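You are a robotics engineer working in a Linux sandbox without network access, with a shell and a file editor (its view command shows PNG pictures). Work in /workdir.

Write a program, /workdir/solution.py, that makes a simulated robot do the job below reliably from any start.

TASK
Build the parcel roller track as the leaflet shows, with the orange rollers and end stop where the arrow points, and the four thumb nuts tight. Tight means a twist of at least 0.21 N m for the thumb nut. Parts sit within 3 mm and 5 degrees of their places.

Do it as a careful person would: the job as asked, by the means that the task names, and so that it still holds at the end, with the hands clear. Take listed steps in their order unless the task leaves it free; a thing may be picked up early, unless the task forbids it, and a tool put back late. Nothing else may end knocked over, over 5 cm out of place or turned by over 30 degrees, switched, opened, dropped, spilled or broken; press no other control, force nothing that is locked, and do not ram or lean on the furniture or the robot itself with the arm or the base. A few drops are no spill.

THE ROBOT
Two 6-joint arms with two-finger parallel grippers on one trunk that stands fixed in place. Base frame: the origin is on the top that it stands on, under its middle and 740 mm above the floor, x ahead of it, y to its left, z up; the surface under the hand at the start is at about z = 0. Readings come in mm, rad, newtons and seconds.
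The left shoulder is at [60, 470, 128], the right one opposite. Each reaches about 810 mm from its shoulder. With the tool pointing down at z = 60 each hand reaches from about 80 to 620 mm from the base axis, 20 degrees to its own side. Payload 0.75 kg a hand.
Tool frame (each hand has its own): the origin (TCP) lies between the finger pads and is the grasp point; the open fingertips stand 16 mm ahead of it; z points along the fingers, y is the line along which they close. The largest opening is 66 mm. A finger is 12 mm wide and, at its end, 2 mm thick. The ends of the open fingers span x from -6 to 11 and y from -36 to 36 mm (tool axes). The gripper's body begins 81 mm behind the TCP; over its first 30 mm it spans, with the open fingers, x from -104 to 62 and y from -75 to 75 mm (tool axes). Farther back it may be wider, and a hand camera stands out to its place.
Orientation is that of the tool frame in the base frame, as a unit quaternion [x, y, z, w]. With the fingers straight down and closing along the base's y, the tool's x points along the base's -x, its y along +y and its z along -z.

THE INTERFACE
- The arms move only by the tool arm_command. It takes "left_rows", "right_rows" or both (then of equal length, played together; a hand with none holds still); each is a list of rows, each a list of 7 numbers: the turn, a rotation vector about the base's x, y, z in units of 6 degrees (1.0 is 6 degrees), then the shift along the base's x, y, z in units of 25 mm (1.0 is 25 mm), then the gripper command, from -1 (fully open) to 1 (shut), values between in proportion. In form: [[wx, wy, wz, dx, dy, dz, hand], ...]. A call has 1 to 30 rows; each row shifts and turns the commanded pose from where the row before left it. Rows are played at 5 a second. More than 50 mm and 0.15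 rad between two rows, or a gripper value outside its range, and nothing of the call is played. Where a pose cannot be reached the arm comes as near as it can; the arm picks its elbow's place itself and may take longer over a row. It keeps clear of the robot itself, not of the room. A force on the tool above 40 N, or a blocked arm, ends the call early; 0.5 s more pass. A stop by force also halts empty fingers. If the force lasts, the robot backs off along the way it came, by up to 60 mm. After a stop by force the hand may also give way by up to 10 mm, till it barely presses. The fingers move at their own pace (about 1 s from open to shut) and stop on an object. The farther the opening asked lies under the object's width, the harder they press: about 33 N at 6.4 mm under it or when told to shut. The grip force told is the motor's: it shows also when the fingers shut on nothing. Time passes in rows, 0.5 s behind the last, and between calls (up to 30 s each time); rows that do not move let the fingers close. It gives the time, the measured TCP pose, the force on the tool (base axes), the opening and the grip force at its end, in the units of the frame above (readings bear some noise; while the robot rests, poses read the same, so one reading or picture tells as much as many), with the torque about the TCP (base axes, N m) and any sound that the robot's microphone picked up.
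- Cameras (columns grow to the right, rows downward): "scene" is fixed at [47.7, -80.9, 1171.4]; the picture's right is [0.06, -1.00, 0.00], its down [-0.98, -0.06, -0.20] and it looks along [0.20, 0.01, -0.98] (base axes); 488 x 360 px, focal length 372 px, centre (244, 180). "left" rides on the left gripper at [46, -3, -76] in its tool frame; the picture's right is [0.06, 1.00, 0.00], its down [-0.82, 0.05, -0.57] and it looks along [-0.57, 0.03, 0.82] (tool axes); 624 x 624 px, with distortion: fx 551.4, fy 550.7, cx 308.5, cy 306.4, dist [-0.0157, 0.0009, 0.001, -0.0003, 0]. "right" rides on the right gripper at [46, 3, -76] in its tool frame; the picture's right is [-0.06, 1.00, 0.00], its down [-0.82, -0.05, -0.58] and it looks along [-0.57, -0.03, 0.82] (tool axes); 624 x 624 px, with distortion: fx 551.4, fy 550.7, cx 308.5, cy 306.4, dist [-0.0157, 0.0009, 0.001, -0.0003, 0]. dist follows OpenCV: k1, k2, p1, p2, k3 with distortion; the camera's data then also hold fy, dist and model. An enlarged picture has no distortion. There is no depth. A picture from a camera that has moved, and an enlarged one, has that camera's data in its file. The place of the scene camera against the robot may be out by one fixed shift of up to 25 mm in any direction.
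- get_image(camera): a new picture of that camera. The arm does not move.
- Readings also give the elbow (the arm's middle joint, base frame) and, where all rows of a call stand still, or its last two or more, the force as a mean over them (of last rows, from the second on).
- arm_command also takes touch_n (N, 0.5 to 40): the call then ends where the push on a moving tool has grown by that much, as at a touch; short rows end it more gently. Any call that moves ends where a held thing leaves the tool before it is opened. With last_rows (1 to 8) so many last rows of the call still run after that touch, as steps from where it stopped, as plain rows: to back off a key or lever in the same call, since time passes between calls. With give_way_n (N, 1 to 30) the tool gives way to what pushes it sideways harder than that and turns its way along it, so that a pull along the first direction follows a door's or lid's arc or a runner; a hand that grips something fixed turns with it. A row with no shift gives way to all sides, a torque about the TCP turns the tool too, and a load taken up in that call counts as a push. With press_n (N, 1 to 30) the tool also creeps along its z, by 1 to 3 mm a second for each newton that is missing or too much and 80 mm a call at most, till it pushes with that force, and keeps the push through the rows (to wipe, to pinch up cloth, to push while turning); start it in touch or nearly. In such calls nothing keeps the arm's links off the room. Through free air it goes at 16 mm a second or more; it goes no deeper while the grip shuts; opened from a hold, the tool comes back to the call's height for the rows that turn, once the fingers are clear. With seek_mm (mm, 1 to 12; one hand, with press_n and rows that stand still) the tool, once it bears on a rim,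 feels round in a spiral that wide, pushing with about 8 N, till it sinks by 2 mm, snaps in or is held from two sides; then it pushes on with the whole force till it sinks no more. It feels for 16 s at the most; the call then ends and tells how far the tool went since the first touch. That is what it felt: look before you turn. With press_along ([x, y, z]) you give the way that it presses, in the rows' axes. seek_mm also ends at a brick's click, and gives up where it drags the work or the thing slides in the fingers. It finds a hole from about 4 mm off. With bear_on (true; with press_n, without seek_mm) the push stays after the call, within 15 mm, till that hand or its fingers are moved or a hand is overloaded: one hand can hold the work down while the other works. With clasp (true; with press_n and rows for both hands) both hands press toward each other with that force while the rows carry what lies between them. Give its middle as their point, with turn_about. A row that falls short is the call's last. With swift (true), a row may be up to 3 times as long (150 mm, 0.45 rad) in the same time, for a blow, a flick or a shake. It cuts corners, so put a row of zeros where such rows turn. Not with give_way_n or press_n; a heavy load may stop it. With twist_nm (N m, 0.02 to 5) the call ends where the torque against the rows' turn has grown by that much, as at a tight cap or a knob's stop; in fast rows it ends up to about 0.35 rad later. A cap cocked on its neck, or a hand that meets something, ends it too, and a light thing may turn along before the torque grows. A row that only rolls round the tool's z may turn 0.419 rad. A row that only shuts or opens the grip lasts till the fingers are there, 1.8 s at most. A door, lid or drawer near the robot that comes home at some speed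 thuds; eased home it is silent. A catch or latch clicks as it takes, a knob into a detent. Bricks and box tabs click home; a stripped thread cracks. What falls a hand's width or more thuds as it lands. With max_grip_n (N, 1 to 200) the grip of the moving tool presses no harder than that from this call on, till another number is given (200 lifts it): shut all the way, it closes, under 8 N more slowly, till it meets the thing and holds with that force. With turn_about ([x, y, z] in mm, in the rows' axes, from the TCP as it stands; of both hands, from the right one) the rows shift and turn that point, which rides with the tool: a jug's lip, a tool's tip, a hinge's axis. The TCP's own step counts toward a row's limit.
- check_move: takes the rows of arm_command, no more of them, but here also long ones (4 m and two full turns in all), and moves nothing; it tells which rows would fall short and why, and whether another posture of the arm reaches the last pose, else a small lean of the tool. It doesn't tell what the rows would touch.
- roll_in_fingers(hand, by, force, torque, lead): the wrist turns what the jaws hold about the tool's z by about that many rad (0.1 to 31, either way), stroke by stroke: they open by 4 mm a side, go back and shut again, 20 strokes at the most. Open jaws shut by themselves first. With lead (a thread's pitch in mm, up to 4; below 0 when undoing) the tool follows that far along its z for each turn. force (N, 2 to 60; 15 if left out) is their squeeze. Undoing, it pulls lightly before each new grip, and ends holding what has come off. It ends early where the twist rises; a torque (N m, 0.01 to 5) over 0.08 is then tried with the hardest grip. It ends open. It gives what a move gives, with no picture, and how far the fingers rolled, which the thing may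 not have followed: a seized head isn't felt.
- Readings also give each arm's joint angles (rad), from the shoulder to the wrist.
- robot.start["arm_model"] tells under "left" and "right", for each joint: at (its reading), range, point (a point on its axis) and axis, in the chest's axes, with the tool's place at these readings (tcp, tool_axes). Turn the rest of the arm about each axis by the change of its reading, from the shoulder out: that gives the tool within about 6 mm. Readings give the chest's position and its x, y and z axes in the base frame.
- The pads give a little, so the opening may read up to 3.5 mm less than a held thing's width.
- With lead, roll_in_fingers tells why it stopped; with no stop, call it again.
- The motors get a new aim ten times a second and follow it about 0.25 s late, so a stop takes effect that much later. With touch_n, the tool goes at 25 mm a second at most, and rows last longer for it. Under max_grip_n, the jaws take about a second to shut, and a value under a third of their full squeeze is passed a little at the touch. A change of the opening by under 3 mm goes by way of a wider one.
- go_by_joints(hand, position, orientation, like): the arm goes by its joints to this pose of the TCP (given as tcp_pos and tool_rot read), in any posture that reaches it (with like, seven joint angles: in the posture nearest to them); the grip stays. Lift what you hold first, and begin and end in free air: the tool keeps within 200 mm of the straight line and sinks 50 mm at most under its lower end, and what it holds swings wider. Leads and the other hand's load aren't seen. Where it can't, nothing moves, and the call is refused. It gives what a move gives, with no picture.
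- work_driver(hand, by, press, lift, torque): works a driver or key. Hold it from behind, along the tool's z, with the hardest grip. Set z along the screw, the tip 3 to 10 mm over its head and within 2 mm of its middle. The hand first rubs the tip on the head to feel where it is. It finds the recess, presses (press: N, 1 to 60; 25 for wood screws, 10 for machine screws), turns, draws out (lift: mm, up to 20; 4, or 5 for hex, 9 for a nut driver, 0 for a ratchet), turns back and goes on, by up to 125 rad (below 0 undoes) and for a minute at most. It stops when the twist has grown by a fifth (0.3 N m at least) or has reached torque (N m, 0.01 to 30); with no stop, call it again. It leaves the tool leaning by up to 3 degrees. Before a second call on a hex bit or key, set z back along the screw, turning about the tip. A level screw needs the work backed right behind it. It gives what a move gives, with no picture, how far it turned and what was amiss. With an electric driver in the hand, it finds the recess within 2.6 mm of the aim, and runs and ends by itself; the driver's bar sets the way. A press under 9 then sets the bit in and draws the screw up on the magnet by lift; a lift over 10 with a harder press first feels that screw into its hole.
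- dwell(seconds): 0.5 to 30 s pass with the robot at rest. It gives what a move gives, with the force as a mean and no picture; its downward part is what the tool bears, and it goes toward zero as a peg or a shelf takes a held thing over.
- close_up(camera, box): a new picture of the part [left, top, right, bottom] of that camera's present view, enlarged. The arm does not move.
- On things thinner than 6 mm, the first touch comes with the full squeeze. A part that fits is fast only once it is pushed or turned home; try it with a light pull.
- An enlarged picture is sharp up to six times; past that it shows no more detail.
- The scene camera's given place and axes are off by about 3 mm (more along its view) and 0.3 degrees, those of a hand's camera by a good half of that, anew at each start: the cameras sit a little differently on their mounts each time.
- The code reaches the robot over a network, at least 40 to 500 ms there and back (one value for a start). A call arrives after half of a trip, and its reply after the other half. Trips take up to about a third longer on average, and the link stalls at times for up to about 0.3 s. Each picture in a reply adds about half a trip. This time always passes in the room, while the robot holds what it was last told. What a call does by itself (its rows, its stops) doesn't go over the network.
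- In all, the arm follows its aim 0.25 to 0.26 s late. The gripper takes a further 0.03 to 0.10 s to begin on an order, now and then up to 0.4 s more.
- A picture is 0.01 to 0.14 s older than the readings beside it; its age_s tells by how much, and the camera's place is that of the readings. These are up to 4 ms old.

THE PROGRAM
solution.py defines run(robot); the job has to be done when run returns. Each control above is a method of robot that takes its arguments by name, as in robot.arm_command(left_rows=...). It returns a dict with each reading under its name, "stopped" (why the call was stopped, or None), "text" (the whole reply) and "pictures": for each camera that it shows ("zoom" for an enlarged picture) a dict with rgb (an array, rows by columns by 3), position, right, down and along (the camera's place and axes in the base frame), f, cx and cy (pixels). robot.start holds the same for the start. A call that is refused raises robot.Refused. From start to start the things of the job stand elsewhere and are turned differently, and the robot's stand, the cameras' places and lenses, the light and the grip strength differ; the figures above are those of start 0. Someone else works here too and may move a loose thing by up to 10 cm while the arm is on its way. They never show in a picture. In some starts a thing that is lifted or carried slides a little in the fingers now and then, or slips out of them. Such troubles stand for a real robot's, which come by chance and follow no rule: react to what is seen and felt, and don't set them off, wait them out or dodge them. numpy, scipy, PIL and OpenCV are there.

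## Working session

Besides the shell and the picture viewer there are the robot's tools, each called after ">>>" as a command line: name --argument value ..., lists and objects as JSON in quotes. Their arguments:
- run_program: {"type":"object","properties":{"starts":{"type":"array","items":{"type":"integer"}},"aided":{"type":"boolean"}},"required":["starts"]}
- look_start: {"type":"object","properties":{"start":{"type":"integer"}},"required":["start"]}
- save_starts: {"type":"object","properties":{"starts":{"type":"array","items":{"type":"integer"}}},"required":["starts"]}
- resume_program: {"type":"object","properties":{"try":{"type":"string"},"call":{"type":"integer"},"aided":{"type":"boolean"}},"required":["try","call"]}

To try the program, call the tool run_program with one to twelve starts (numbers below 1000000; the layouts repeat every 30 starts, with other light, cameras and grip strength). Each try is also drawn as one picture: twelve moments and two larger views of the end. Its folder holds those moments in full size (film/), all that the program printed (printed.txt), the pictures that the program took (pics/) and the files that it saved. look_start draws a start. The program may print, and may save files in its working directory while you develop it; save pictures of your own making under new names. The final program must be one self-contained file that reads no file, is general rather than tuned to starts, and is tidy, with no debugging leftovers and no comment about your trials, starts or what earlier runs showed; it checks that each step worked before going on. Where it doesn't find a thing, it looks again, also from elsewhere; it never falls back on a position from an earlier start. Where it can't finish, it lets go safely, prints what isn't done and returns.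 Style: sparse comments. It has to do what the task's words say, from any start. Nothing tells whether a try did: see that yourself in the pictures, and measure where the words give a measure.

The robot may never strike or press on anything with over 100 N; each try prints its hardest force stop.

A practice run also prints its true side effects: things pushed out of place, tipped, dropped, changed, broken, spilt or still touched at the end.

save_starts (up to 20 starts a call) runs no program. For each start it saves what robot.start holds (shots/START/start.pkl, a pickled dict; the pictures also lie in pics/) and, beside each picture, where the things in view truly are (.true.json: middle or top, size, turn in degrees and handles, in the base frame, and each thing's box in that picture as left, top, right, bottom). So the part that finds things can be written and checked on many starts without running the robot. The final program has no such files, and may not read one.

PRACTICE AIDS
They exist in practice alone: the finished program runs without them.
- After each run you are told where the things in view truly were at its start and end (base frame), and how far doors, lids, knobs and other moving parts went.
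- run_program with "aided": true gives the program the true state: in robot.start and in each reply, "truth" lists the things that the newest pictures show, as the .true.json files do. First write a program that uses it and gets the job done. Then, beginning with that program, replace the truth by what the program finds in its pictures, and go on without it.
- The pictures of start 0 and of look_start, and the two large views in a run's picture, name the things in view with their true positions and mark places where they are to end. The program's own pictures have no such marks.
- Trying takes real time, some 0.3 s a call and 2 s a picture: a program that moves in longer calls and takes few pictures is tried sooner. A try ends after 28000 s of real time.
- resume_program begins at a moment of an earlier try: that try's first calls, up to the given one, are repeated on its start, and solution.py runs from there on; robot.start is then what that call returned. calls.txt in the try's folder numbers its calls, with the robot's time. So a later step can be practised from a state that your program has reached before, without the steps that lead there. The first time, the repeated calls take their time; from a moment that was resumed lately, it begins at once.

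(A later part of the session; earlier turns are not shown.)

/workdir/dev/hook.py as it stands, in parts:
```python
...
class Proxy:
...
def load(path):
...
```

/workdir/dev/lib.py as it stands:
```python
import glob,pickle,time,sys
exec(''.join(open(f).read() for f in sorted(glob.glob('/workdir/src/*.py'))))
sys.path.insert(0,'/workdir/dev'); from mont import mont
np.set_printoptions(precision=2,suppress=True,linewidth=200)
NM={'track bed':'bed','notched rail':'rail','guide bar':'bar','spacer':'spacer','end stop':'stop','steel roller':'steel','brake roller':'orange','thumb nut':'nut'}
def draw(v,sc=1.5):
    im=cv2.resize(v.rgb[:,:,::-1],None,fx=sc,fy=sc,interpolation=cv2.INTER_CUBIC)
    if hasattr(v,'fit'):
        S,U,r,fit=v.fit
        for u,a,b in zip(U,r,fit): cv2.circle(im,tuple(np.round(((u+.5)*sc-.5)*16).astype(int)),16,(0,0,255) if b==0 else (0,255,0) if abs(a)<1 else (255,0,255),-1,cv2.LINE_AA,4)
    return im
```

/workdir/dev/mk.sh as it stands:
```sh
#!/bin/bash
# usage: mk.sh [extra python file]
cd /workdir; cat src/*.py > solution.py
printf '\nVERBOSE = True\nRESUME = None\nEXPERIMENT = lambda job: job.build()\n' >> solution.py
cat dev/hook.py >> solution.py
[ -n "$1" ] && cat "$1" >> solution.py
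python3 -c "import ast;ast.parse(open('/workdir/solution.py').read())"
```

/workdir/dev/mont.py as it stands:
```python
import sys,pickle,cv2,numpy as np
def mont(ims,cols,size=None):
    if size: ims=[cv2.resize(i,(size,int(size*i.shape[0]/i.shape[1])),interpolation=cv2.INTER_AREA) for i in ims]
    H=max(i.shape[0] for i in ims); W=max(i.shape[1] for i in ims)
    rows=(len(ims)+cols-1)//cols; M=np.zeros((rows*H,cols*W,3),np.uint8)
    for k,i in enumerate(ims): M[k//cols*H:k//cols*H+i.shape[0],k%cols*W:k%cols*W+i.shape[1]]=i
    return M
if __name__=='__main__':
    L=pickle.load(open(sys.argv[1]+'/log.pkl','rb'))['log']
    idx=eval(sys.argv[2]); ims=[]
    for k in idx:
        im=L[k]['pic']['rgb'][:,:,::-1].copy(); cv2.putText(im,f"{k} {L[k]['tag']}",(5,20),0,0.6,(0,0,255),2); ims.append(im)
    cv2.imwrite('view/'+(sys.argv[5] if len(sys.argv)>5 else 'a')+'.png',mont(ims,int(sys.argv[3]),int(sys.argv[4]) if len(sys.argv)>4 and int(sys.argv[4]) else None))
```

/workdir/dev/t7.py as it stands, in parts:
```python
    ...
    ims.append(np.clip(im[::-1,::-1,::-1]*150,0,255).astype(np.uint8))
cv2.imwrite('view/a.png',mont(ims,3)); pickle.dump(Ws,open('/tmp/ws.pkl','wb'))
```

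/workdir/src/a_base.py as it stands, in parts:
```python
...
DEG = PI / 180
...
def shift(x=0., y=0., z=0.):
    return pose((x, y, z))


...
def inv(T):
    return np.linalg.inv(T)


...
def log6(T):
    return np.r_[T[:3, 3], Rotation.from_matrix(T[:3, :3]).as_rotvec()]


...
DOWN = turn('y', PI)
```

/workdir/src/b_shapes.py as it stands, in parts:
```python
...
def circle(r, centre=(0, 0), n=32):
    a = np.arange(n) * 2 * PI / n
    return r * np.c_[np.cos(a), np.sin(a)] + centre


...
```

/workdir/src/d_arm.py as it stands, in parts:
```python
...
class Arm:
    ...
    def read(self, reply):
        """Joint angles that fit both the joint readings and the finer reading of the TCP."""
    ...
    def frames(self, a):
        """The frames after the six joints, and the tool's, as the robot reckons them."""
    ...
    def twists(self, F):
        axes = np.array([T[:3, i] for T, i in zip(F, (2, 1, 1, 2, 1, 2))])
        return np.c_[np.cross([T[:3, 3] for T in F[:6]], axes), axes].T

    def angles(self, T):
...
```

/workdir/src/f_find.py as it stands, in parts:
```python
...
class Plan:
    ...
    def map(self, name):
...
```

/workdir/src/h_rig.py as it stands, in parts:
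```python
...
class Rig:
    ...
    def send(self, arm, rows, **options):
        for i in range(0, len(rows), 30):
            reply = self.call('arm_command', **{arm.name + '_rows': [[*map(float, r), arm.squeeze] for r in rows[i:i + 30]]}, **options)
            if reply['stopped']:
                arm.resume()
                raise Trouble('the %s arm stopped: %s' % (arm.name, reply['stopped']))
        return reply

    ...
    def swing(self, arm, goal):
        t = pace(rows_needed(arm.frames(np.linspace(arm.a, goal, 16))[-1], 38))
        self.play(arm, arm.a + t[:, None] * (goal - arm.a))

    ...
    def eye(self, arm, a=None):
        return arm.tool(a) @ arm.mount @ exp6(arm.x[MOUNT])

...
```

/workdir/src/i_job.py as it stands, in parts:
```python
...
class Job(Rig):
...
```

```bash
cd /workdir; cat > dev/m2.py <<'E'
exec(open('dev/lib.py').read())
np.set_printoptions(precision=1,suppress=True,linewidth=220)
import sys
O=pickle.load(open(sys.argv[1]+'/x.pkl','rb'))
st=pickle.load(open('shots/0/start.pkl','rb')); arm=Arm('left',st)
prev=None
for tag,t,path,a,f,m in O:
    if tag=='lead' : prev=a; continue
    e=log6(arm.frames(a)[-1]@inv(arm.frames(path[-1])[-1])); 
    d=(arm.frames(a)[-1]-arm.frames(path[-1])[-1])[:3,3]
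    print('%-6s %5.1f'%(tag,t),'lag',(path[-1]-a)*1e3,'xyz',d,'rot',e[3:]*1e3)
E
python3 dev/m2.py runs/014_start0 | cut -c1-150
```

```text
s5r1     4.0 lag [  9.4 -16.5  -2.6  -4.5  -0.6   9.3] xyz [-2.6 -1.6 -7.7] rot [17.8  8.4 -1. ]
s5r1     4.7 lag [  8.5 -15.4  -2.4  -4.2  -1.6  10. ] xyz [-2.5 -1.3 -7.2] rot [17.3  8.6  0.8]
s5r1     5.5 lag [  9.7 -13.1  -5.   -4.9  -1.2  10.2] xyz [-3.1 -1.1 -7. ] rot [17.4  8.  -0.4]
s5r1     6.3 lag [ 10.6 -15.3  -0.9  -6.7  -3.1  13.7] xyz [-2.6 -1.7 -6.6] rot [18.1  6.6  2. ]
s5r1     7.0 lag [  8.1 -14.3  -4.9  -5.2   1.2  13.3] xyz [-2.2 -1.1 -7.4] rot [16.1  7.2  4.1]
s5r1     7.9 lag [  9.  -15.7  -1.2  -3.9  -0.5   6.6] xyz [-2.3 -2.  -6.9] rot [15.4  7.9 -3.2]
s5r1     8.6 lag [  7.3 -14.3  -1.7  -1.8  -0.9   5.6] xyz [-2.2 -1.6 -6.5] rot [13.7  9.3 -2. ]
s5r1     9.4 lag [  8.2 -12.3  -2.8  -1.1  -1.7   8.2] xyz [-2.8 -1.6 -6. ] rot [12.8  9.8 -0.1]
s5r1    10.2 lag [  4.7 -12.5  -3.6   2.5   0.4   5.3] xyz [-2.1 -1.3 -6.4] rot [ 9.9 11.9  1. ]
s5r1    11.1 lag [  6.1 -14.3  -3.5  -2.5   0.1   6.7] xyz [-1.8 -1.1 -7. ] rot [14.4  9.4  0. ]
s5r1    11.8 lag [  5.9 -12.   -4.4  -1.3   1.7   8.3] xyz [-1.9 -1.2 -6.3] rot [11.   8.6  1.9]
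s5r1    12.7 lag [  4.3 -13.5  -2.8   2.2  -0.6   6.7] xyz [-1.9 -1.2 -6.5] rot [10.6 12.7  2.8]
s5r1    13.5 lag [  9.1 -11.6  -6.5  -1.8   3.    7.8] xyz [-2.9 -1.9 -6.8] rot [11.5  8.6 -2.1]
s5r1    14.3 lag [  4.1 -14.2  -3.7   2.    3.5   5.7] xyz [-1.4 -1.6 -7. ] rot [ 8.7 11.1  1.5]
s5r1    15.0 lag [  6.8 -15.1  -2.5   0.   -0.7   9.8] xyz [-2.2 -1.8 -7.1] rot [12.2 12.2  2.9]
s5r1    15.9 lag [  4.8 -11.5  -6.7   2.3   4.    0.9] xyz [-2.1 -1.3 -6.9] rot [ 9.  11.3 -3.9]
s5r1    16.7 lag [  8.1 -10.2  -8.   -1.    4.3   6.1] xyz [-2.8 -1.7 -6.6] rot [ 9.9  8.7 -2.8]
s5r1    17.5 lag [  9.8 -12.3  -4.8  -2.9   0.5   8.7] xyz [-2.9 -2.  -6.5] rot [12.7  9.1 -1.9]
s5r1    18.2 lag [  5.2 -10.2  -6.8   2.2   2.    6.6] xyz [-2.4 -1.1 -6.4] rot [ 8.4 11.8  1.5]
s5r1    19.0 lag [  6.  -12.2  -3.2   1.8  -2.8  -0.7] xyz [-2.5 -1.3 -6.2] rot [12.4 13.5 -5.9]
s5r1    19.8 lag [  3.5 -10.8  -4.7   3.3  -0.5  -0.3] xyz [-2.  -0.8 -6.1] rot [ 9.6 13.3 -3.2]
s5r1    20.6 lag [  5.2 -11.8  -1.2  -0.8  -5.5   4.3] xyz [-1.9 -0.8 -5.4] rot [13.2 12.  -0.4]
s5r1    21.3 lag [  3.9 -10.9  -2.1   2.8  -2.6   5.5] xyz [-1.8 -1.1 -5.3] rot [ 8.3 12.7  2.4]
s5r1    22.1 lag [  3.1 -11.3  -4.5   3.8  -2.1  -3.6] xyz [-2.1 -0.6 -6.3] rot [11.1 15.  -5.5]
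s5r1z   22.9 lag [  3.1 -10.7  -5.4   3.8  -1.7  -3.5] xyz [-2.2 -0.5 -6.3] rot [11.  14.9 -5.6]
s5r1z   23.7 lag [  3.  -10.6  -5.5   3.7  -1.8  -3.6] xyz [-2.2 -0.4 -6.3] rot [11.2 14.9 -5.5]
s5r1z   24.4 lag [  2.9 -10.3  -5.8   3.7  -1.7  -3.6] xyz [-2.2 -0.3 -6.3] rot [11.2 14.9 -5.4]
s5r1z   25.2 lag [  2.9 -10.1  -6.1   3.7  -1.9  -3.6] xyz [-2.3 -0.2 -6.3] rot [11.3 15.  -5.4]
s5r1z   26.0 lag [ 2.9 -9.6 -6.8  3.7 -1.3 -3.6] xyz [-2.4 -0.2 -6.3] rot [11.1 14.8 -5.5]
s5r5    28.3 lag [ -0.1  10.7 -17.4  -5.1   1.5  -1.4] xyz [-2.2  4.  -1. ] rot [ 7.4 -0.4 -2.4]
s5r5    29.9 lag [  2.2  14.6 -21.1  -7.9   6.    1.2] xyz [-2.6  3.9 -0.4] rot [ 5.2 -5.5 -3.1]
s5r5    31.5 lag [  1.2  14.2 -24.1  -3.5  11.   -0.5] xyz [-2.8  3.4 -1.4] rot [ 1.4 -3.1 -3.5]
s5r5    33.0 lag [  0.5   6.9 -14.8  -5.2   2.3  -2. ] xyz [-1.7  3.2 -1.6] rot [ 7.8 -0.3 -3.7]
s5r5    34.6 lag [  3.   10.4 -17.8 -10.3   4.9   8.2] xyz [-1.9  3.4 -1. ] rot [ 7.3 -6.   2.7]
s5r5    36.2 lag [  0.5  11.1 -17.6  -5.8   5.3   7.2] xyz [-1.7  3.5 -0.7] rot [ 3.6 -3.5  5.1]
s5r5    37.8 lag [  2.    6.9 -12.7  -6.3  -2.1   5.1] xyz [-2.1  3.2 -1. ] rot [9.5 0.2 2.1]
s5r5    39.4 lag [  2.2  11.7 -16.2  -9.6   2.7   5.1] xyz [-1.8  3.6  0. ] rot [ 6.8 -6.1  0.8]
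s5r5    41.0 lag [  5.5  12.1 -14.   -5.9   3.    7.4] xyz [-3.   1.8  0.8] rot [ 2.  -5.   0.5]
s5r5    42.6 lag [  4.5   6.5 -10.4  -7.1  -1.2   6.7] xyz [-2.2  2.  -0.4] rot [ 7.6 -2.3  0.9]
s5r5    44.2 lag [ 5.6  5.4 -7.9 -3.1 -1.1  6.3] xyz [-2.8  0.8 -0.1] rot [ 4.2 -0.1  0.2]
s5r5    45.8 lag [  4.1   8.2 -10.9  -8.5   2.6   3.8] xyz [-1.5  1.9  0.2] rot [ 4.9 -6.5 -2. ]
s5r5    47.3 lag [  2.3  10.5 -10.6  -5.3   2.3   0.6] xyz [-1.5  2.   1.2] rot [ 1.4 -5.4 -2.9]
s5r5    48.9 lag [ 0.9  6.1 -3.8 -7.6 -4.8 -1.6] xyz [-0.4  2.3  1.4] rot [ 6.7 -4.5 -3.6]
s5r5    50.5 lag [ 1.9  9.9 -7.1 -3.5 -1.9 -1.2] xyz [-1.6  1.9  2. ] rot [ 1.4 -3.3 -3.7]
s5r5    52.1 lag [ 0.8  8.  -6.1 -5.1 -5.9 -2.5] xyz [-1.2  2.8  1.5] rot [ 6.4 -1.7 -4. ]
s5r5    53.7 lag [  4.2  10.2  -9.3 -10.3  -2.3  -0.7] xyz [-1.6  2.6  1.5] rot [ 7.2 -7.4 -6.8]
s5r5    55.3 lag [-0.2 10.3 -9.6 -8.4 -0.6  1.3] xyz [-0.3  3.3  1.5] rot [ 4.7 -6.7 -0. ]
s5r5    56.9 lag [ -0.6   7.   -2.4 -10.5  -9.3  -0.4] xyz [0.3 3.5 2.3] rot [ 9.8 -5.7 -1.5]
s5r5    58.4 lag [ 0.9  9.1 -4.3 -8.4 -6.8 -0.4] xyz [-0.5  2.9  2.6] rot [ 6.4 -5.6 -2.7]
s5r5    60.0 lag [-1.9 13.8 -8.9 -6.  -1.8 -3.8] xyz [-0.1  3.6  3.2] rot [ 1.  -6.6 -3. ]
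s5r5    61.6 lag [  0.5  12.3 -10.8  -7.   -3.   -3.3] xyz [-1.1  3.7  2. ] rot [ 5.3 -4.7 -5. ]
s5r5    63.2 lag [ -0.1  13.6 -13.2  -5.1  -0.7  -1.9] xyz [-1.3  3.7  1.8] rot [ 3.1 -4.  -2.7]
s5r5    64.8 lag [  0.5  12.  -10.9  -7.2  -6.3  -2.6] xyz [-1.4  4.2  1.8] rot [ 8.4 -2.8 -4.3]
s5r5z   65.5 lag [ 0.7 11.5 -9.8 -7.4 -7.2 -3.1] xyz [-1.4  4.1  2. ] rot [ 8.7 -2.8 -5.1]
s5r5z   66.3 lag [ 0.8 11.2 -9.4 -7.3 -7.3 -3.1] xyz [-1.4  4.   1.9] rot [ 8.7 -2.8 -5.2]
s5r5z   67.1 lag [ 0.7 10.9 -8.7 -7.3 -7.5 -3.1] xyz [-1.3  3.9  2. ] rot [ 8.4 -3.  -5.2]
s5r5z   67.9 lag [ 0.8 11.  -8.5 -7.3 -7.4 -3.1] xyz [-1.3  3.8  2.1] rot [ 8.2 -3.1 -5.2]
s5r5z   68.6 lag [ 0.5 11.4 -8.5 -7.5 -7.7 -3.2] xyz [-1.2  4.   2.3] rot [ 8.2 -3.3 -5. ]
s1r1    70.2 lag [ 3.4 -5.8 -4.2  0.5 -4.5  6.5] xyz [-2.3  0.5 -3.8] rot [10.9  9.1  3.4]
s1r1    71.0 lag [ 4.3 -6.7 -3.4  1.4 -5.6  7.5] xyz [-2.7  0.2 -3.9] rot [11.2 10.5  3.7]
s1r1    71.8 lag [ 5.4 -7.5 -2.3  2.3 -6.6  7.2] xyz [-3.1 -0.3 -3.9] rot [11.4 11.7  2.5]
s1r1    72.5 lag [ 4.4 -8.9 -1.   3.6 -7.3  4.8] xyz [-2.9 -0.4 -4.2] rot [11.3 13.2  1.5]
s1r1    73.3 lag [ 3.4 -9.2  0.2  2.9 -8.3  3.9] xyz [-2.4 -0.1 -3.9] rot [11.9 12.7  1.4]
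s1r1    74.1 lag [ 4.9 -9.5  0.2 -0.2 -7.6  4.7] xyz [-2.3 -0.3 -4. ] rot [13.4 10.1  0.2]
s1r1    74.8 lag [  5.8 -10.    0.7   0.7  -8.5   5.7] xyz [-2.8 -0.6 -4.1] rot [13.4 11.3  0.5]
s1r1    75.6 lag [  6.6 -10.8   1.8   1.6  -9.6   6.6] xyz [-3.1 -1.  -4.1] rot [13.5 12.5  0.9]
s1r1    76.4 lag [  5.6 -11.6   2.4   2.6  -9.    6.3] xyz [-2.7 -1.1 -4.2] rot [12.5 13.   1.7]
s1r1    77.2 lag [  3.6 -11.3   3.5   0.7  -9.1   3.8] xyz [-1.6 -0.5 -3.8] rot [12.8 10.8  0.8]
s1r1    77.9 lag [  4.5 -11.5   4.6   0.2  -9.8   4.9] xyz [-1.7 -0.8 -3.5] rot [12.8 10.2  1. ]
s1r1    78.7 lag [  5.5 -11.7   4.6   0.7  -9.    6. ] xyz [-2.1 -1.3 -3.6] rot [12.  10.3  1.1]
s1r1    79.5 lag [  5.  -12.4   4.8   1.6  -9.3   6.5] xyz [-2.  -1.3 -3.9] rot [12.  11.6  2.3]
s1r1    80.3 lag [  4.6 -13.1   5.7   2.3 -10.5   5.7] xyz [-2.  -1.3 -3.9] rot [12.4 12.7  2.1]
s1r1    81.0 lag [  4.7 -12.7   3.9   0.9  -8.5   6. ] xyz [-1.9 -1.1 -4.3] rot [12.7 11.3  1.9]
s1r1    81.8 lag [  5.6 -11.6   2.3  -0.7  -6.3   6.5] xyz [-1.9 -1.1 -4.2] rot [12.3  9.   1.1]
s1r1    82.6 lag [  6.8 -11.2   1.5   0.4  -6.9   7.6] xyz [-2.7 -1.3 -4.3] rot [12.3 10.4  1.2]
s1r1    83.4 lag [  6.3 -12.1   2.4   1.6  -7.9   8.7] xyz [-2.6 -1.4 -4.5] rot [12.3 12.   3.2]
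s1r1    84.2 lag [  5.5 -11.3   2.1   2.4  -8.6   9.1] xyz [-2.6 -1.1 -4.2] rot [11.9 12.7  4.6]
s1r1    84.9 lag [ 6.5 -9.3 -1.3 -1.6 -3.1  3.2] xyz [-2.3 -1.  -4.3] rot [11.5  7.2 -3.4]
s1r1    85.7 lag [ 6.5 -9.8 -1.2 -1.  -3.5  1.9] xyz [-2.4 -1.1 -4.5] rot [11.8  8.1 -4.5]
s1r1    86.5 lag [  7.5 -10.4  -0.3   0.   -4.8   2.9] xyz [-2.9 -1.4 -4.5] rot [12.   9.6 -4.3]
s1r1    87.3 lag [  7.2 -11.4   0.9   1.3  -5.7   2.1] xyz [-2.9 -1.6 -4.6] rot [11.7 11.  -4.5]
s1r1    88.1 lag [  6.9 -11.7   1.5   2.4  -6.5   1.4] xyz [-2.9 -1.7 -4.6] rot [11.6 12.1 -4.6]
s1r1    88.9 lag [  6.3 -12.4   2.7   3.4  -7.6   1.2] xyz [-2.8 -1.7 -4.5] rot [11.5 13.3 -4. ]
s1r1    89.7 lag [ 7.5 -9.2  1.1 -1.  -5.1  2.7] xyz [-2.5 -1.5 -3.6] rot [10.8  7.4 -4.7]
s1r1    90.4 lag [ 8.3 -9.  -2.2 -0.1 -2.4  3.7] xyz [-3.1 -1.6 -4.5] rot [10.4  8.4 -4.5]
s1r1    91.2 lag [ 7.7 -9.9 -1.3  0.8 -3.5  4.1] xyz [-3.  -1.6 -4.6] rot [10.7  9.8 -3.2]
s1r1    92.0 lag [  6.8 -10.9  -1.    1.9  -4.7   3.2] xyz [-3.  -1.4 -4.9] rot [11.5 11.7 -2.9]
s1r1    92.8 lag [  6.5 -11.8  -0.1   2.9  -5.7   2.4] xyz [-3.  -1.5 -5.1] rot [11.7 13.2 -3.1]
s1r1z   93.5 lag [  6.4 -10.6  -0.3   2.9  -5.8   2.4] xyz [-3.  -1.3 -4.7] rot [11.1 12.6 -3.1]
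s1r1z   94.3 lag [  6.4 -10.   -1.    2.9  -5.3   2.4] xyz [-3.1 -1.3 -4.6] rot [10.8 12.3 -3.1]
s1r1z   95.1 lag [ 6.3 -9.8 -1.   2.8 -5.4  2.3] xyz [-3.1 -1.2 -4.5] rot [10.8 12.2 -3. ]
s1r1z   95.9 lag [ 6.2 -9.5 -1.1  2.8 -5.6  2.3] xyz [-3.1 -1.1 -4.4] rot [10.8 12.2 -3. ]
s1r1z   96.7 lag [ 6.2 -9.2 -1.3  2.8 -5.9  2.3] xyz [-3.1 -1.  -4.3] rot [10.9 12.3 -3. ]
s.3     98.2 lag [  2.3  12.4 -13.4  -7.4  -4.3   3.9] xyz [-2.3  4.   1.2] rot [ 8.4 -2.8  0.3]
s.3     99.0 lag [  2.1  12.8 -13.5  -7.7  -3.9   3.6] xyz [-2.2  4.   1.3] rot [ 8.  -3.4  0.2]
s.3     99.8 lag [  2.4  13.1 -13.5  -8.   -3.6   4.8] xyz [-2.2  4.   1.5] rot [ 7.7 -4.   1.1]
s.3    100.5 lag [  2.5  13.  -12.9  -8.7  -3.9   4.7] xyz [-2.   3.9  1.6] rot [ 7.9 -4.8  0.7]
s.3    101.3 lag [  2.3  11.8 -12.3  -9.   -3.8   4.4] xyz [-1.8  3.9  1.3] rot [ 8.6 -4.6  0.6]
s.3    102.1 lag [  2.1  12.  -11.5  -9.2  -4.3   4.1] xyz [-1.7  3.8  1.6] rot [ 8.3 -5.1  0.5]
s.3    102.9 lag [ 4.2 11.3 -9.7 -9.4 -5.7  5.9] xyz [-2.2  3.2  1.9] rot [ 8.5 -5.1  0.2]
s.3    103.7 lag [ 4.  11.4 -9.4 -9.7 -5.7  5.7] xyz [-2.   3.2  2. ] rot [ 8.3 -5.6  0.1]
s.3    104.5 lag [  3.6  11.7  -9.4 -10.   -5.3   5.3] xyz [-1.8  3.3  2.1] rot [ 7.9 -6.2  0. ]
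s.3    105.2 lag [  3.4  12.1  -9.5 -10.2  -4.9   5.1] xyz [-1.7  3.3  2.3] rot [ 7.6 -6.8 -0.1]
s.3    106.0 lag [  3.2  11.8  -8.6 -10.5  -5.    4.8] xyz [-1.5  3.2  2.4] rot [ 7.3 -7.3 -0.2]
s.3    106.8 lag [  2.9  12.1  -8.9 -10.8  -4.7   4.5] xyz [-1.3  3.4  2.5] rot [ 7.3 -7.7 -0.2]
s.3    107.5 lag [  2.2  12.2  -9.2 -11.3  -4.3   4.1] xyz [-1.   3.6  2.4] rot [ 7.4 -8.2 -0.1]
s.3    108.3 lag [  2.4  12.4  -9.4 -11.4  -3.9   3.9] xyz [-1.1  3.5  2.5] rot [ 7.1 -8.5 -0.4]
s.3    109.1 lag [  2.1  12.5  -9.1 -11.3  -3.6   3.6] xyz [-0.9  3.5  2.5] rot [ 6.6 -8.8 -0.4]
s.3    110.1 lag [ 1.8 12.8 -9.  -6.  -4.9  3.6] xyz [-1.8  3.2  2.7] rot [ 4.2 -4.1  0.9]
s.3    110.8 lag [ 1.8 12.9 -8.8 -4.5 -5.3  3.3] xyz [-2.   3.   2.8] rot [ 3.5 -2.9  0.8]
s.3    111.6 lag [ 1.7 13.1 -9.  -4.8 -4.9  3. ] xyz [-1.9  3.1  2.8] rot [ 3.3 -3.4  0.6]
s.3    112.4 lag [ 0.9 13.4 -8.9 -4.  -4.4  2.5] xyz [-1.7  3.1  2.9] rot [ 2.2 -3.2  1. ]
s.3    113.2 lag [ 0.6 13.7 -9.2 -4.3 -4.1  2.2] xyz [-1.6  3.2  3. ] rot [ 2.2 -3.6  0.9]
s.3    114.0 lag [ 0.7 13.9 -9.4 -5.  -3.7  2.1] xyz [-1.5  3.2  3. ] rot [ 2.2 -4.4  0.5]
s.3    114.7 lag [ 0.4 14.2 -9.7 -5.3 -3.4  1.8] xyz [-1.4  3.4  3.1] rot [ 2.2 -4.8  0.4]
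s.3    115.5 lag [ 0.2 13.4 -8.7 -5.6 -3.2  1.5] xyz [-1.   3.2  3. ] rot [ 1.9 -5.3  0.4]
s.3    116.3 lag [-0.1 13.7 -9.  -5.9 -2.9  1.2] xyz [-0.9  3.3  3.1] rot [ 1.9 -5.7  0.3]
s.3    117.3 lag [-0.3 13.9 -9.1 -6.1 -2.5  0.9] xyz [-0.8  3.4  3.1] rot [ 1.7 -6.2  0.2]
s.3    118.1 lag [-0.6 13.9 -8.8 -6.4 -3.3  0.6] xyz [-0.7  3.5  3.2] rot [ 2.3 -6.2  0.1]
s.3    118.8 lag [-0.3 13.2 -8.7 -6.3 -3.7  0.5] xyz [-0.8  3.5  3. ] rot [ 3.  -5.5 -0.3]
s.3    119.6 lag [-0.7 13.4 -8.7 -6.6 -3.3  0.2] xyz [-0.6  3.5  3.1] rot [ 2.6 -6.2 -0.3]
s.3    120.4 lag [-1.  13.6 -8.6 -6.6 -2.9 -0.2] xyz [-0.4  3.5  3.2] rot [ 2.1 -6.5 -0.3]
s.3    121.2 lag [-1.3 13.8 -8.5 -6.9 -2.5 -0.5] xyz [-0.2  3.6  3.3] rot [ 1.7 -7.2 -0.3]
s.3z   122.0 lag [-1.2 13.9 -8.3 -6.9 -2.5 -0.5] xyz [-0.2  3.5  3.4] rot [ 1.4 -7.3 -0.4]
s.3z   122.9 lag [-1.3 13.3 -7.3 -6.9 -2.9 -0.5] xyz [-0.1  3.4  3.4] rot [ 1.5 -7.3 -0.4]
s.3z   123.7 lag [-1.2 12.7 -6.4 -6.8 -3.7 -0.4] xyz [-0.1  3.3  3.5] rot [ 1.8 -7.  -0.4]
s.3z   124.4 lag [-1.1 12.6 -6.2 -6.8 -3.6 -0.4] xyz [-0.1  3.2  3.5] rot [ 1.7 -7.  -0.5]
s.3z   125.2 lag [-0.8 12.5 -6.1 -7.  -3.5 -1. ] xyz [-0.1  3.1  3.5] rot [ 1.7 -7.3 -1.3]
s10r2  127.0 lag [  5.3 -13.    8.7   2.7 -11.6   5.3] xyz [-1.9 -2.  -2.9] rot [10.3 11.9  1.3]
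s10r2  127.9 lag [ 5.  -7.5 -1.4 -0.9 -2.8  1.8] xyz [-1.9 -0.8 -3.6] rot [ 9.3  6.7 -3.1]
s10r2  128.9 lag [ 0.  -9.2  4.3  1.7 -9.4 -2.6] xyz [-0.5  0.2 -2.7] rot [10.2 10.2 -1.4]
s10r2  129.9 lag [-0.8 -8.2  2.9  4.4 -7.2 -1.5] xyz [-0.6  0.  -2.7] rot [ 6.9 11.3  0.9]
s10r2  130.9 lag [ 2.5 -3.7 -2.6  0.6 -4.6 -1.7] xyz [-1.8  0.3 -2.5] rot [ 8.2  7.5 -3.5]
s10r2  131.8 lag [ 4.1 -2.7 -5.7 -0.3  1.2  4.1] xyz [-1.9 -0.3 -2.9] rot [ 4.8  4.6 -0.2]
s10r2  132.8 lag [ 0.3 -6.1 -0.7  5.4 -7.1 -7.4] xyz [-1.7  0.3 -3. ] rot [ 8.1 13.  -5.7]
s10r2  133.8 lag [ 1.2 -4.6 -0.7  2.1 -8.1 -3.2] xyz [-1.6  0.6 -2.4] rot [ 9.2 10.3 -2.8]
s10r2  134.8 lag [ 1.  -4.  -2.5  6.2 -2.5 -0.3] xyz [-1.8 -0.4 -2.7] rot [ 2.4 10.5  0.2]
s10r2  135.8 lag [-0.5 -6.6  0.1  4.7 -4.2 -9.7] xyz [-0.8 -0.  -3. ] rot [ 6.7 10.5 -7.4]
s10r2  136.8 lag [ 1.4 -6.4  0.2  2.8 -6.6 -2.4] xyz [-1.4 -0.  -2.9] rot [ 7.9 10.7 -2.1]
s10r2  137.9 lag [ 1.1 -5.9  0.1  2.5 -6.4 -3.4] xyz [-1.2  0.1 -2.6] rot [ 7.8 10.  -2.7]
s10r2  138.9 lag [-0.1 -8.4  3.5  6.  -7.4 -5.6] xyz [-0.8 -0.5 -2.7] rot [ 6.  12.7 -2.7]
s10r2  140.0 lag [ 0.  -8.4  5.6  3.7 -9.6 -7.5] xyz [-0.4 -0.3 -2.1] rot [ 8.2 11.1 -4.7]
s10r2z 140.8 lag [-0.2 -8.   4.9  3.3 -8.2 -9.5] xyz [-0.3 -0.3 -2.1] rot [ 8.2 10.  -6.7]
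s10r2z 141.5 lag [-0.4 -7.6  4.3  3.5 -8.  -9.6] xyz [-0.4 -0.1 -2.1] rot [ 8.1 10.2 -6.6]
s10r2z 142.3 lag [-0.5 -7.   3.8  3.5 -7.8 -9.7] xyz [-0.4 -0.  -2. ] rot [ 8.  10.  -6.5]
s10r2z 143.1 lag [-0.5 -6.8  3.5  3.5 -8.  -9.7] xyz [-0.5  0.1 -2. ] rot [ 8.1 10.1 -6.5]
s10r2z 143.8 lag [-0.7 -6.7  3.4  3.4 -8.1 -9.7] xyz [-0.5  0.2 -2. ] rot [ 8.2 10.2 -6.4]
dg1    149.6 lag [  0.2   9.2 -11.3  -2.4  -4.5   2.4] xyz [-1.9  3.5  0.6] rot [6.8 1.7 1.7]
dg1    153.8 lag [ 1.5  4.2 -8.4 -5.4 -3.8  4.4] xyz [-1.3  2.7 -0.7] rot [9.6 0.1 1.8]
dg1    157.9 lag [ 1.9  5.1 -8.7 -5.1 -1.2  1.1] xyz [-1.3  2.2 -0.4] rot [ 6.8 -1.5 -1.7]
dg1    162.1 lag [ 1.9  9.  -8.  -5.2 -6.3 -0.9] xyz [-1.8  3.   1.5] rot [ 7.2 -1.3 -3.7]
dg1    166.2 lag [ 5.8  4.9 -9.3 -9.  -2.3  4.7] xyz [-2.2  2.  -0.7] rot [10.5 -3.6 -2.8]
dg1    170.4 lag [ 5.2  8.3 -7.  -4.2 -2.7  0.2] xyz [-2.6  1.3  1.5] rot [ 3.5 -2.7 -5.8]
dg1    174.6 lag [ 4.  -0.2 -8.8 -7.4 -0.5  0.6] xyz [-1.5  1.8 -2.7] rot [12.  -0.7 -4.7]
dg1    178.7 lag [ 4.3  0.7 -6.4 -6.9 -2.5  6.7] xyz [-1.6  1.5 -1.6] rot [10.6 -1.   1.1]
dg1    182.9 lag [ 3.6  8.  -4.2 -6.9 -2.   0.5] xyz [-1.1  1.3  2.2] rot [ 2.3 -6.6 -4.4]
dg1    187.1 lag [ 5.9  4.5 -2.1 -2.7 -4.5  0.3] xyz [-2.5  0.2  1.3] rot [ 3.2 -1.  -6.1]
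dg2    193.7 lag [ 4.1  4.5 -5.  -6.8 -2.6  2.6] xyz [-1.4  1.3  0.5] rot [ 6.3 -3.8 -2.7]
dg2    200.2 lag [ 5.5  7.2 -5.5 -3.3 -4.4  0.9] xyz [-2.8  1.1  1.4] rot [ 4.  -1.2 -5.2]
dg2    206.8 lag [ 5.7  4.8 -4.  -5.3 -5.9  5. ] xyz [-2.4  1.1  0.9] rot [ 7.1 -1.4 -1.6]
dg2    213.3 lag [ 5.6  3.5 -6.9 -6.9 -3.3  4.5] xyz [-2.2  1.5 -0.5] rot [ 9.3 -1.9 -2.4]
dg2    219.9 lag [ 5.6  2.8 -2.6 -5.9 -0.9  0.4] xyz [-1.5  0.1  0.4] rot [ 3.9 -4.4 -6.3]
dg2    226.5 lag [ 6.3  3.6 -4.8 -7.1 -3.6  4.7] xyz [-2.2  0.9  0.1] rot [ 7.8 -3.1 -2.9]
dg2    233.2 lag [ 9.1  2.6  0.3 -7.  -6.   6.3] xyz [-2.7 -0.4  1.2] rot [ 6.4 -4.  -4. ]
dg2    239.8 lag [ 9.4  1.4 -3.6 -3.2 -4.3  2.8] xyz [-3.8 -0.4 -0.5] rot [ 7.1  1.  -7.1]
dg2    246.6 lag [ 6.2  2.5 -3.3 -7.6 -1.4  6. ] xyz [-1.6  0.3  0.1] rot [ 6.  -5.  -1.5]
dg2    253.1 lag [ 6.5  5.3 -5.9 -3.5 -5.1  5.9] xyz [-3.2  1.   0.5] rot [ 6.7  0.3 -1.2]
dg3    259.7 lag [  7.    4.8  -2.9  -5.4 -11.1   6.2] xyz [-3.3  1.5  1.2] rot [10.5  0.8 -1.8]
dg3    266.3 lag [ 7.7  2.7 -1.2 -4.7 -9.4  6.4] xyz [-3.2  0.5  0.8] rot [ 9.1  0.6 -2.2]
dg3    272.8 lag [ 6.   5.7 -4.5 -5.4 -7.7  4.5] xyz [-2.8  1.5  1.1] rot [ 8.3 -0.8 -2.5]
dg3    279.4 lag [ 8.9  7.4 -6.5 -5.2 -5.6  4.1] xyz [-3.9  0.9  1.2] rot [ 6.8 -1.6 -5.7]
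dg3    286.0 lag [ 8.1  5.9 -4.8 -2.2 -6.3  2.3] xyz [-3.9  0.5  1.1] rot [ 5.5  1.2 -6.1]
dg3    292.6 lag [ 7.8  7.9 -9.2 -4.8 -4.1  4.4] xyz [-3.8  1.4  0.6] rot [ 7.2 -0.9 -4.3]
dg3    299.1 lag [ 6.   6.  -9.2 -3.4 -6.1  0.4] xyz [-3.6  2.  -0.1] rot [ 9.5  2.4 -6.2]
dg3    305.7 lag [  5.8   7.  -11.6  -4.7  -3.3   1.1] xyz [-3.4  2.2 -0.5] rot [ 9.1  0.6 -5.6]
```

```bash
cd /workdir; cat > dev/m3.py <<'E'
exec(open('dev/lib.py').read())
import matplotlib; matplotlib.use('Agg'); import matplotlib.pyplot as plt
import sys
O=pickle.load(open(sys.argv[1]+'/x.pkl','rb'))
st=pickle.load(open('shots/0/start.pkl','rb')); arm=Arm('left',st)
R=[]
for tag,t,path,a,f,m in O:
    F=arm.frames(a); J=arm.twists(F)
    tau=J.T@np.r_[f,m*1000+np.cross(F[-1][:3,3],f)]/1000
    R.append(np.r_[(path[-1]-a)*1e3,tau])
R=np.array(R)
fig,ax=plt.subplots(6,1,figsize=(16,12))
for i in range(6):
    ax[i].plot(R[:,i],'.-'); b=ax[i].twinx(); b.plot(-R[:,6+i],'r.-')
plt.tight_layout(); plt.savefig('view/a.png',dpi=90)
E
python3 dev/m3.py runs/014_start0
```

```text
Traceback (most recent call last):
  File "/workdir/dev/m3.py", line 2, in <module>
    import matplotlib; matplotlib.use('Agg'); import matplotlib.pyplot as plt
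    ^^^^^^^^^^^^^^^^^
ModuleNotFoundError: No module named 'matplotlib'
```

View /workdir/view/a.png

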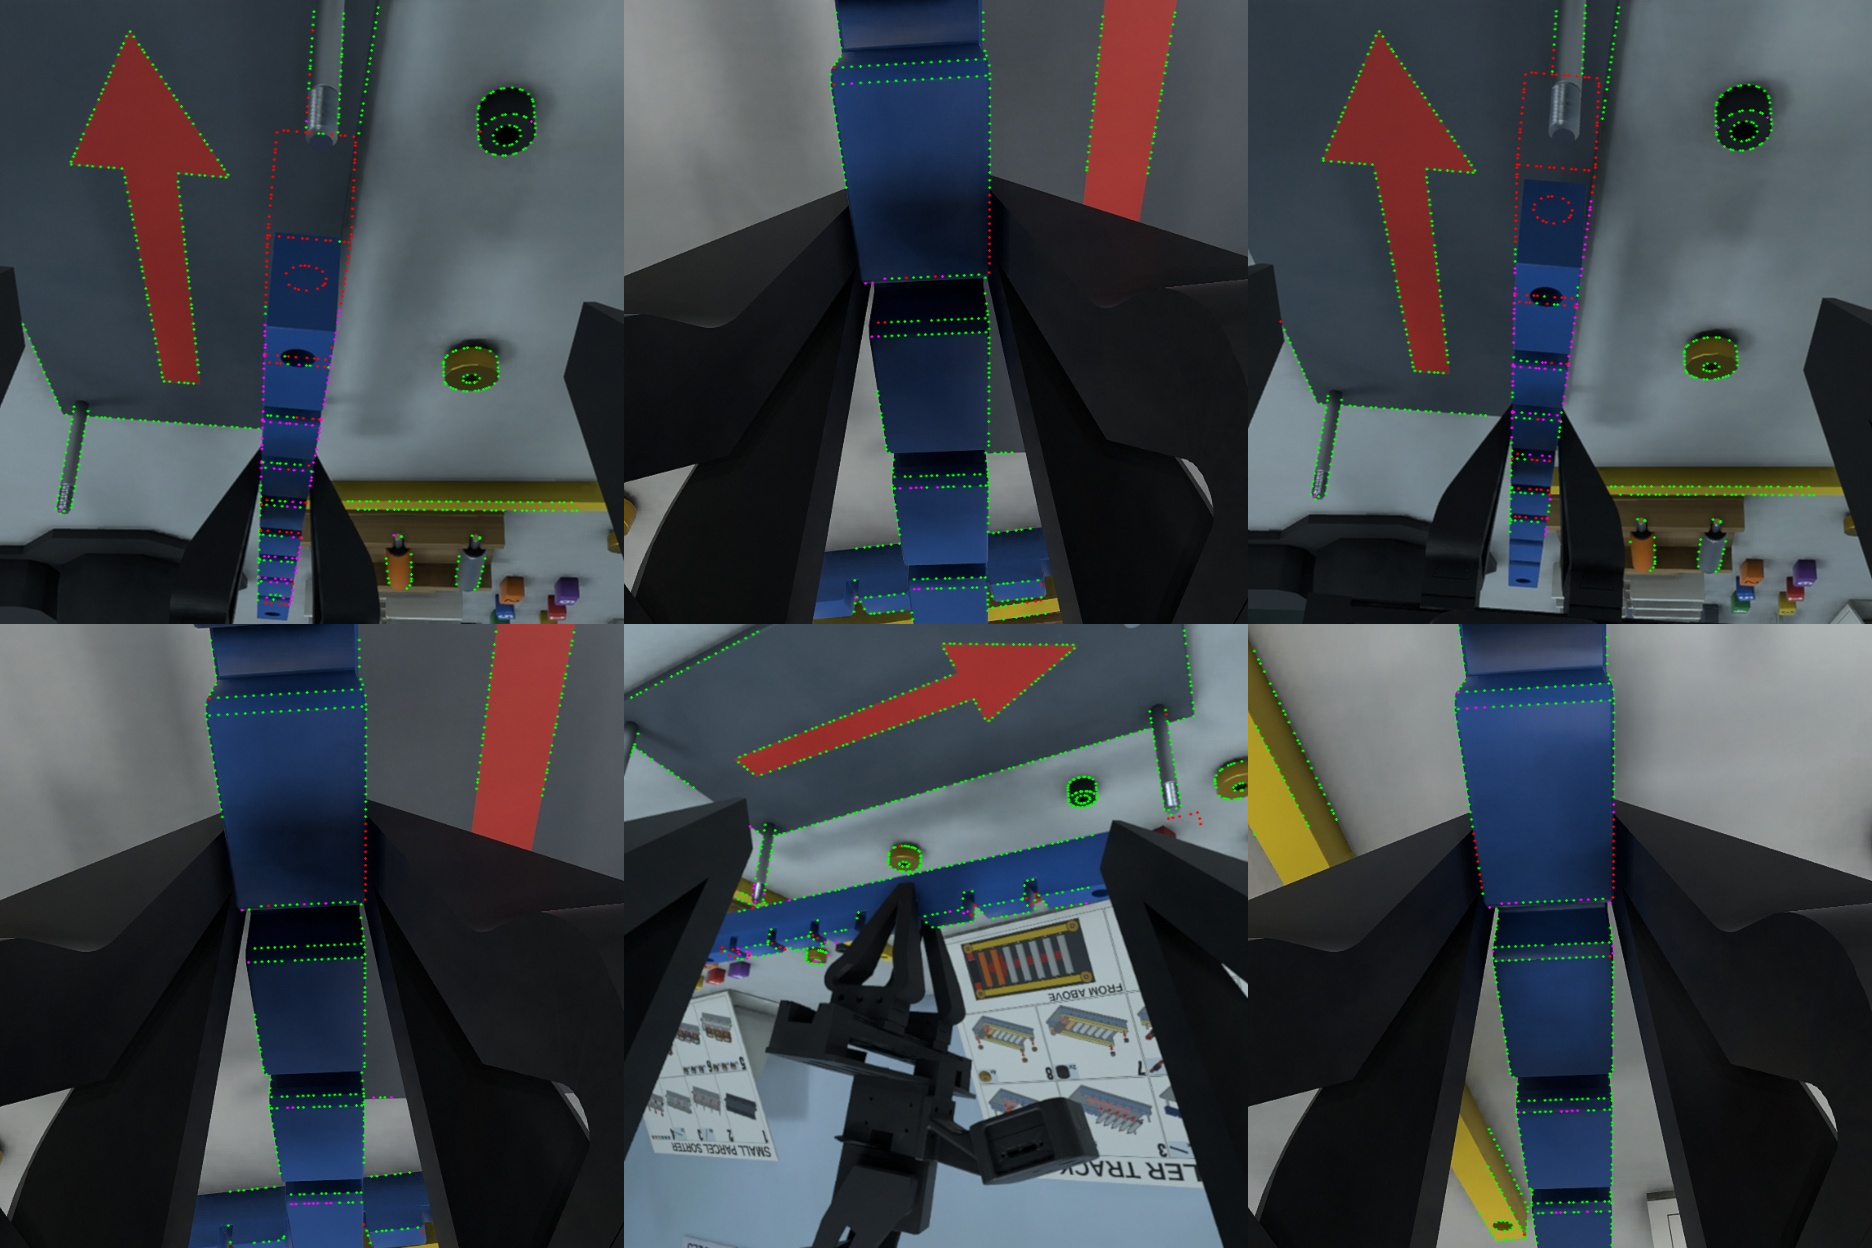

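```bash
cd /workdir; cat >> dev/mont.py <<'E'
def plot(panels,W=1500,H=170,path='/workdir/view/a.png'):
    out=[]
    for series in panels:
        im=np.full((H,W,3),255,np.uint8)
        for k,(y,col) in enumerate(zip(series,[(200,0,0),(0,0,220),(0,150,0)])):
            y=np.asarray(y,float); lo,hi=y.min(),y.max()
            P=np.c_[np.linspace(60,W-5,len(y)),H-8-(y-lo)/(hi-lo+1e-9)*(H-16)].astype(np.int32)
            cv2.polylines(im,[P],False,col,1,cv2.LINE_AA)
            for p in P: cv2.circle(im,tuple(map(int,p)),2,col,-1)
            cv2.putText(im,'%.2f'%hi,(0,14+14*k),0,.42,col); cv2.putText(im,'%.2f'%lo,(0,H-34+14*k),0,.42,col)
        im[-1]=0; out.append(im)
    cv2.imwrite(path,np.vstack(out))
E
sed -i 's/^import matplotlib.*/from mont import plot/; /^fig,ax/,$d' dev/m3.py; echo "plot([[R[:,i],-R[:,6+i]] for i in range(6)])" >> dev/m3.py; python3 dev/m3.py runs/014_start0
```

```text
(no output)
```

View /workdir/view/a.png

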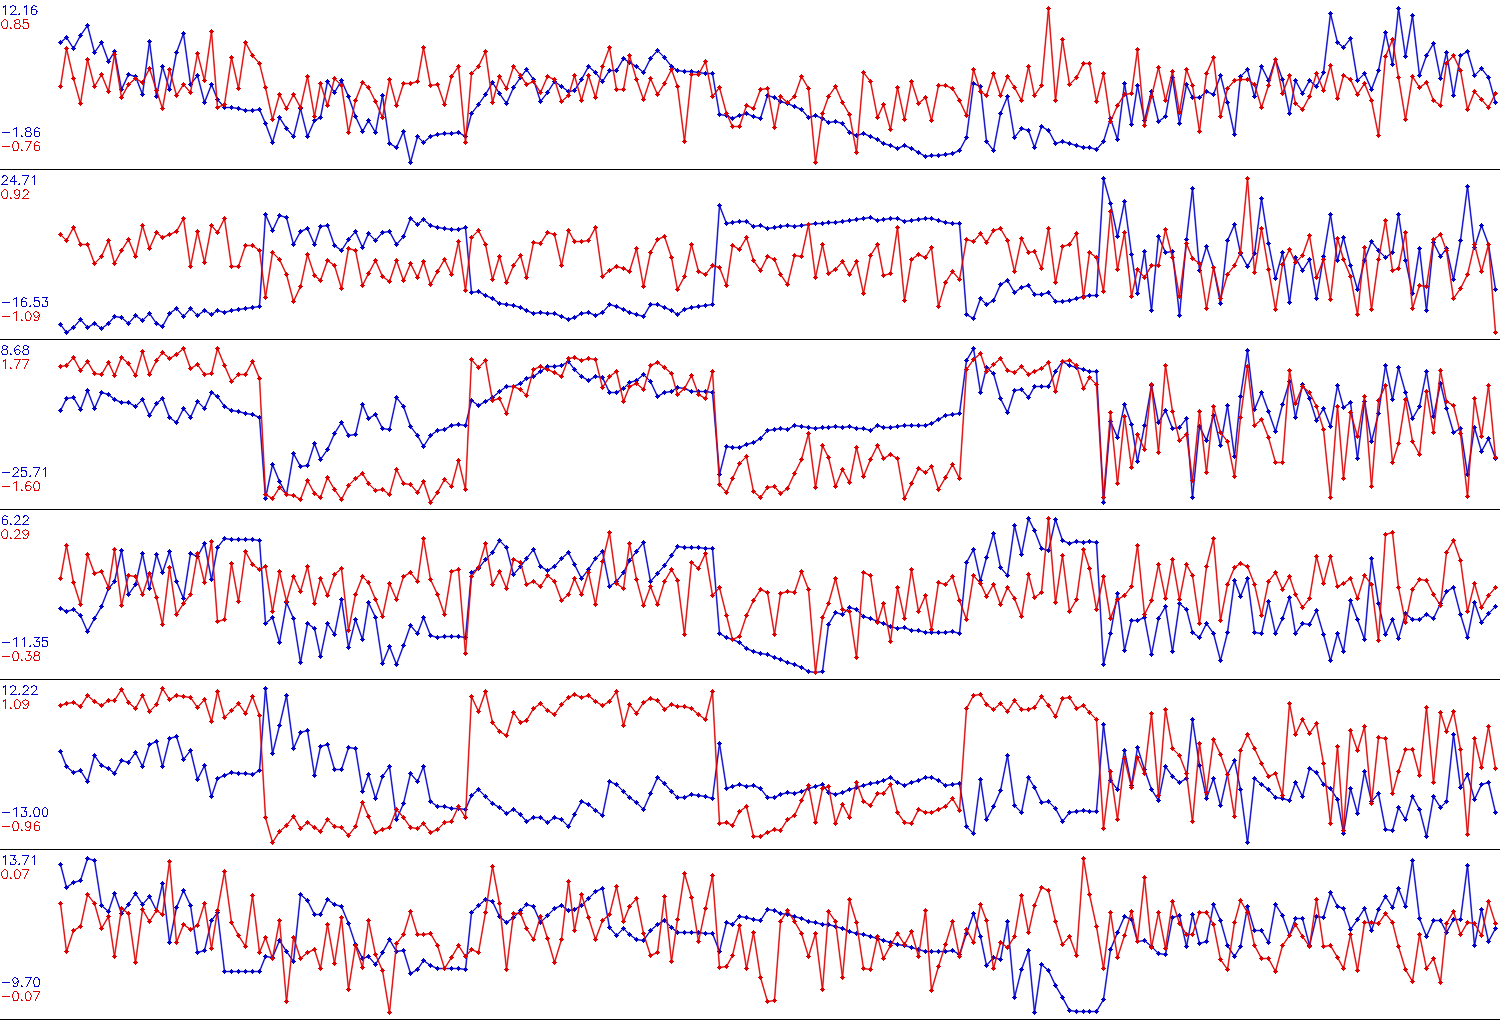

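```bash
cd /workdir; cat > dev/m4.py <<'E'
exec(open('dev/lib.py').read())
from mont import plot
O=pickle.load(open('runs/014_start0/x.pkl','rb'))
A=np.array([o[3] for o in O if not o[0].endswith('z') and o[0] not in('s.3',)]); C=np.array([o[2][-1] for o in O if not o[0].endswith('z') and o[0] not in('s.3',)])
L=pickle.load(open('runs/012_start0/moves.pkl','rb'))
B=np.array([l[4] for l in L if l[2]=='right'])
fs=np.linspace(1/30,1/1.2,4000)
P=[]
for j in range(6):
    p=abs(np.exp(2j*np.pi*fs[:,None]*A[:,j]*1e3).mean(1)); q=abs(np.exp(2j*np.pi*fs[:,None]*B[:,j]*1e3).mean(1))
    print(j,'left',1/fs[p.argmax()],p.max(),'right',1/fs[q.argmax()],q.max()); P.append([p[::4],q[::4]])
plot(P)
E
python3 dev/m4.py
```

```text
0 left 1.925836744522032 0.2523558133623821 right 18.96159317211949 0.34214117885853756
1 left 19.478811495372625 0.3008803102044937 right 11.527817814932257 0.23967452364089745
2 left 21.864406779661017 0.3306031171126532 right 1.7443838604143946 0.2797458195622001
3 left 1.7468221727165507 0.3667132397821792 right 1.7456021650879565 0.2781108339228938
4 left 1.7504924491135916 0.360074135500495 right 1.7449928001047257 0.33859968988066796
5 left 1.7456021650879565 0.4639484319141697 right 1.7456021650879565 0.3829803576864326
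```

```bash
cd /workdir; cat > dev/x2.py <<'E'

def run(robot):
    J = Job(Proxy(robot)); arm = J.arms[0]; OUT = []
    def go(d, tag):
        r = J.send(arm, [np.r_[d[3:] / (6 * DEG), d[:3] / 25]])
        OUT.append((tag, r['time'], d, arm.a.copy(), r['left_tcp_pos'], r['left_tool_rot'], r['left_joint angles'])); pickle.dump(OUT, open('x.pkl', 'wb'))
    J.swing(arm, arm.angles(shift(300, 120, 150) @ DOWN))
    for k, step in ((5, .0007), (4, .0007), (3, .0007), (1, .12), (0, .12), (2, -.12)):
        d = np.eye(6)[k] * step
        go(d * 100, 'lead'); go(d * 100, 'lead')
        for i in range(40): go(d, k)
        go(-d * 120, 'lead'); go(-d * 120, 'lead')
    print(J.robot.last['text'])
E
dev/mk.sh dev/x2.py
```

```text
(no output)
```

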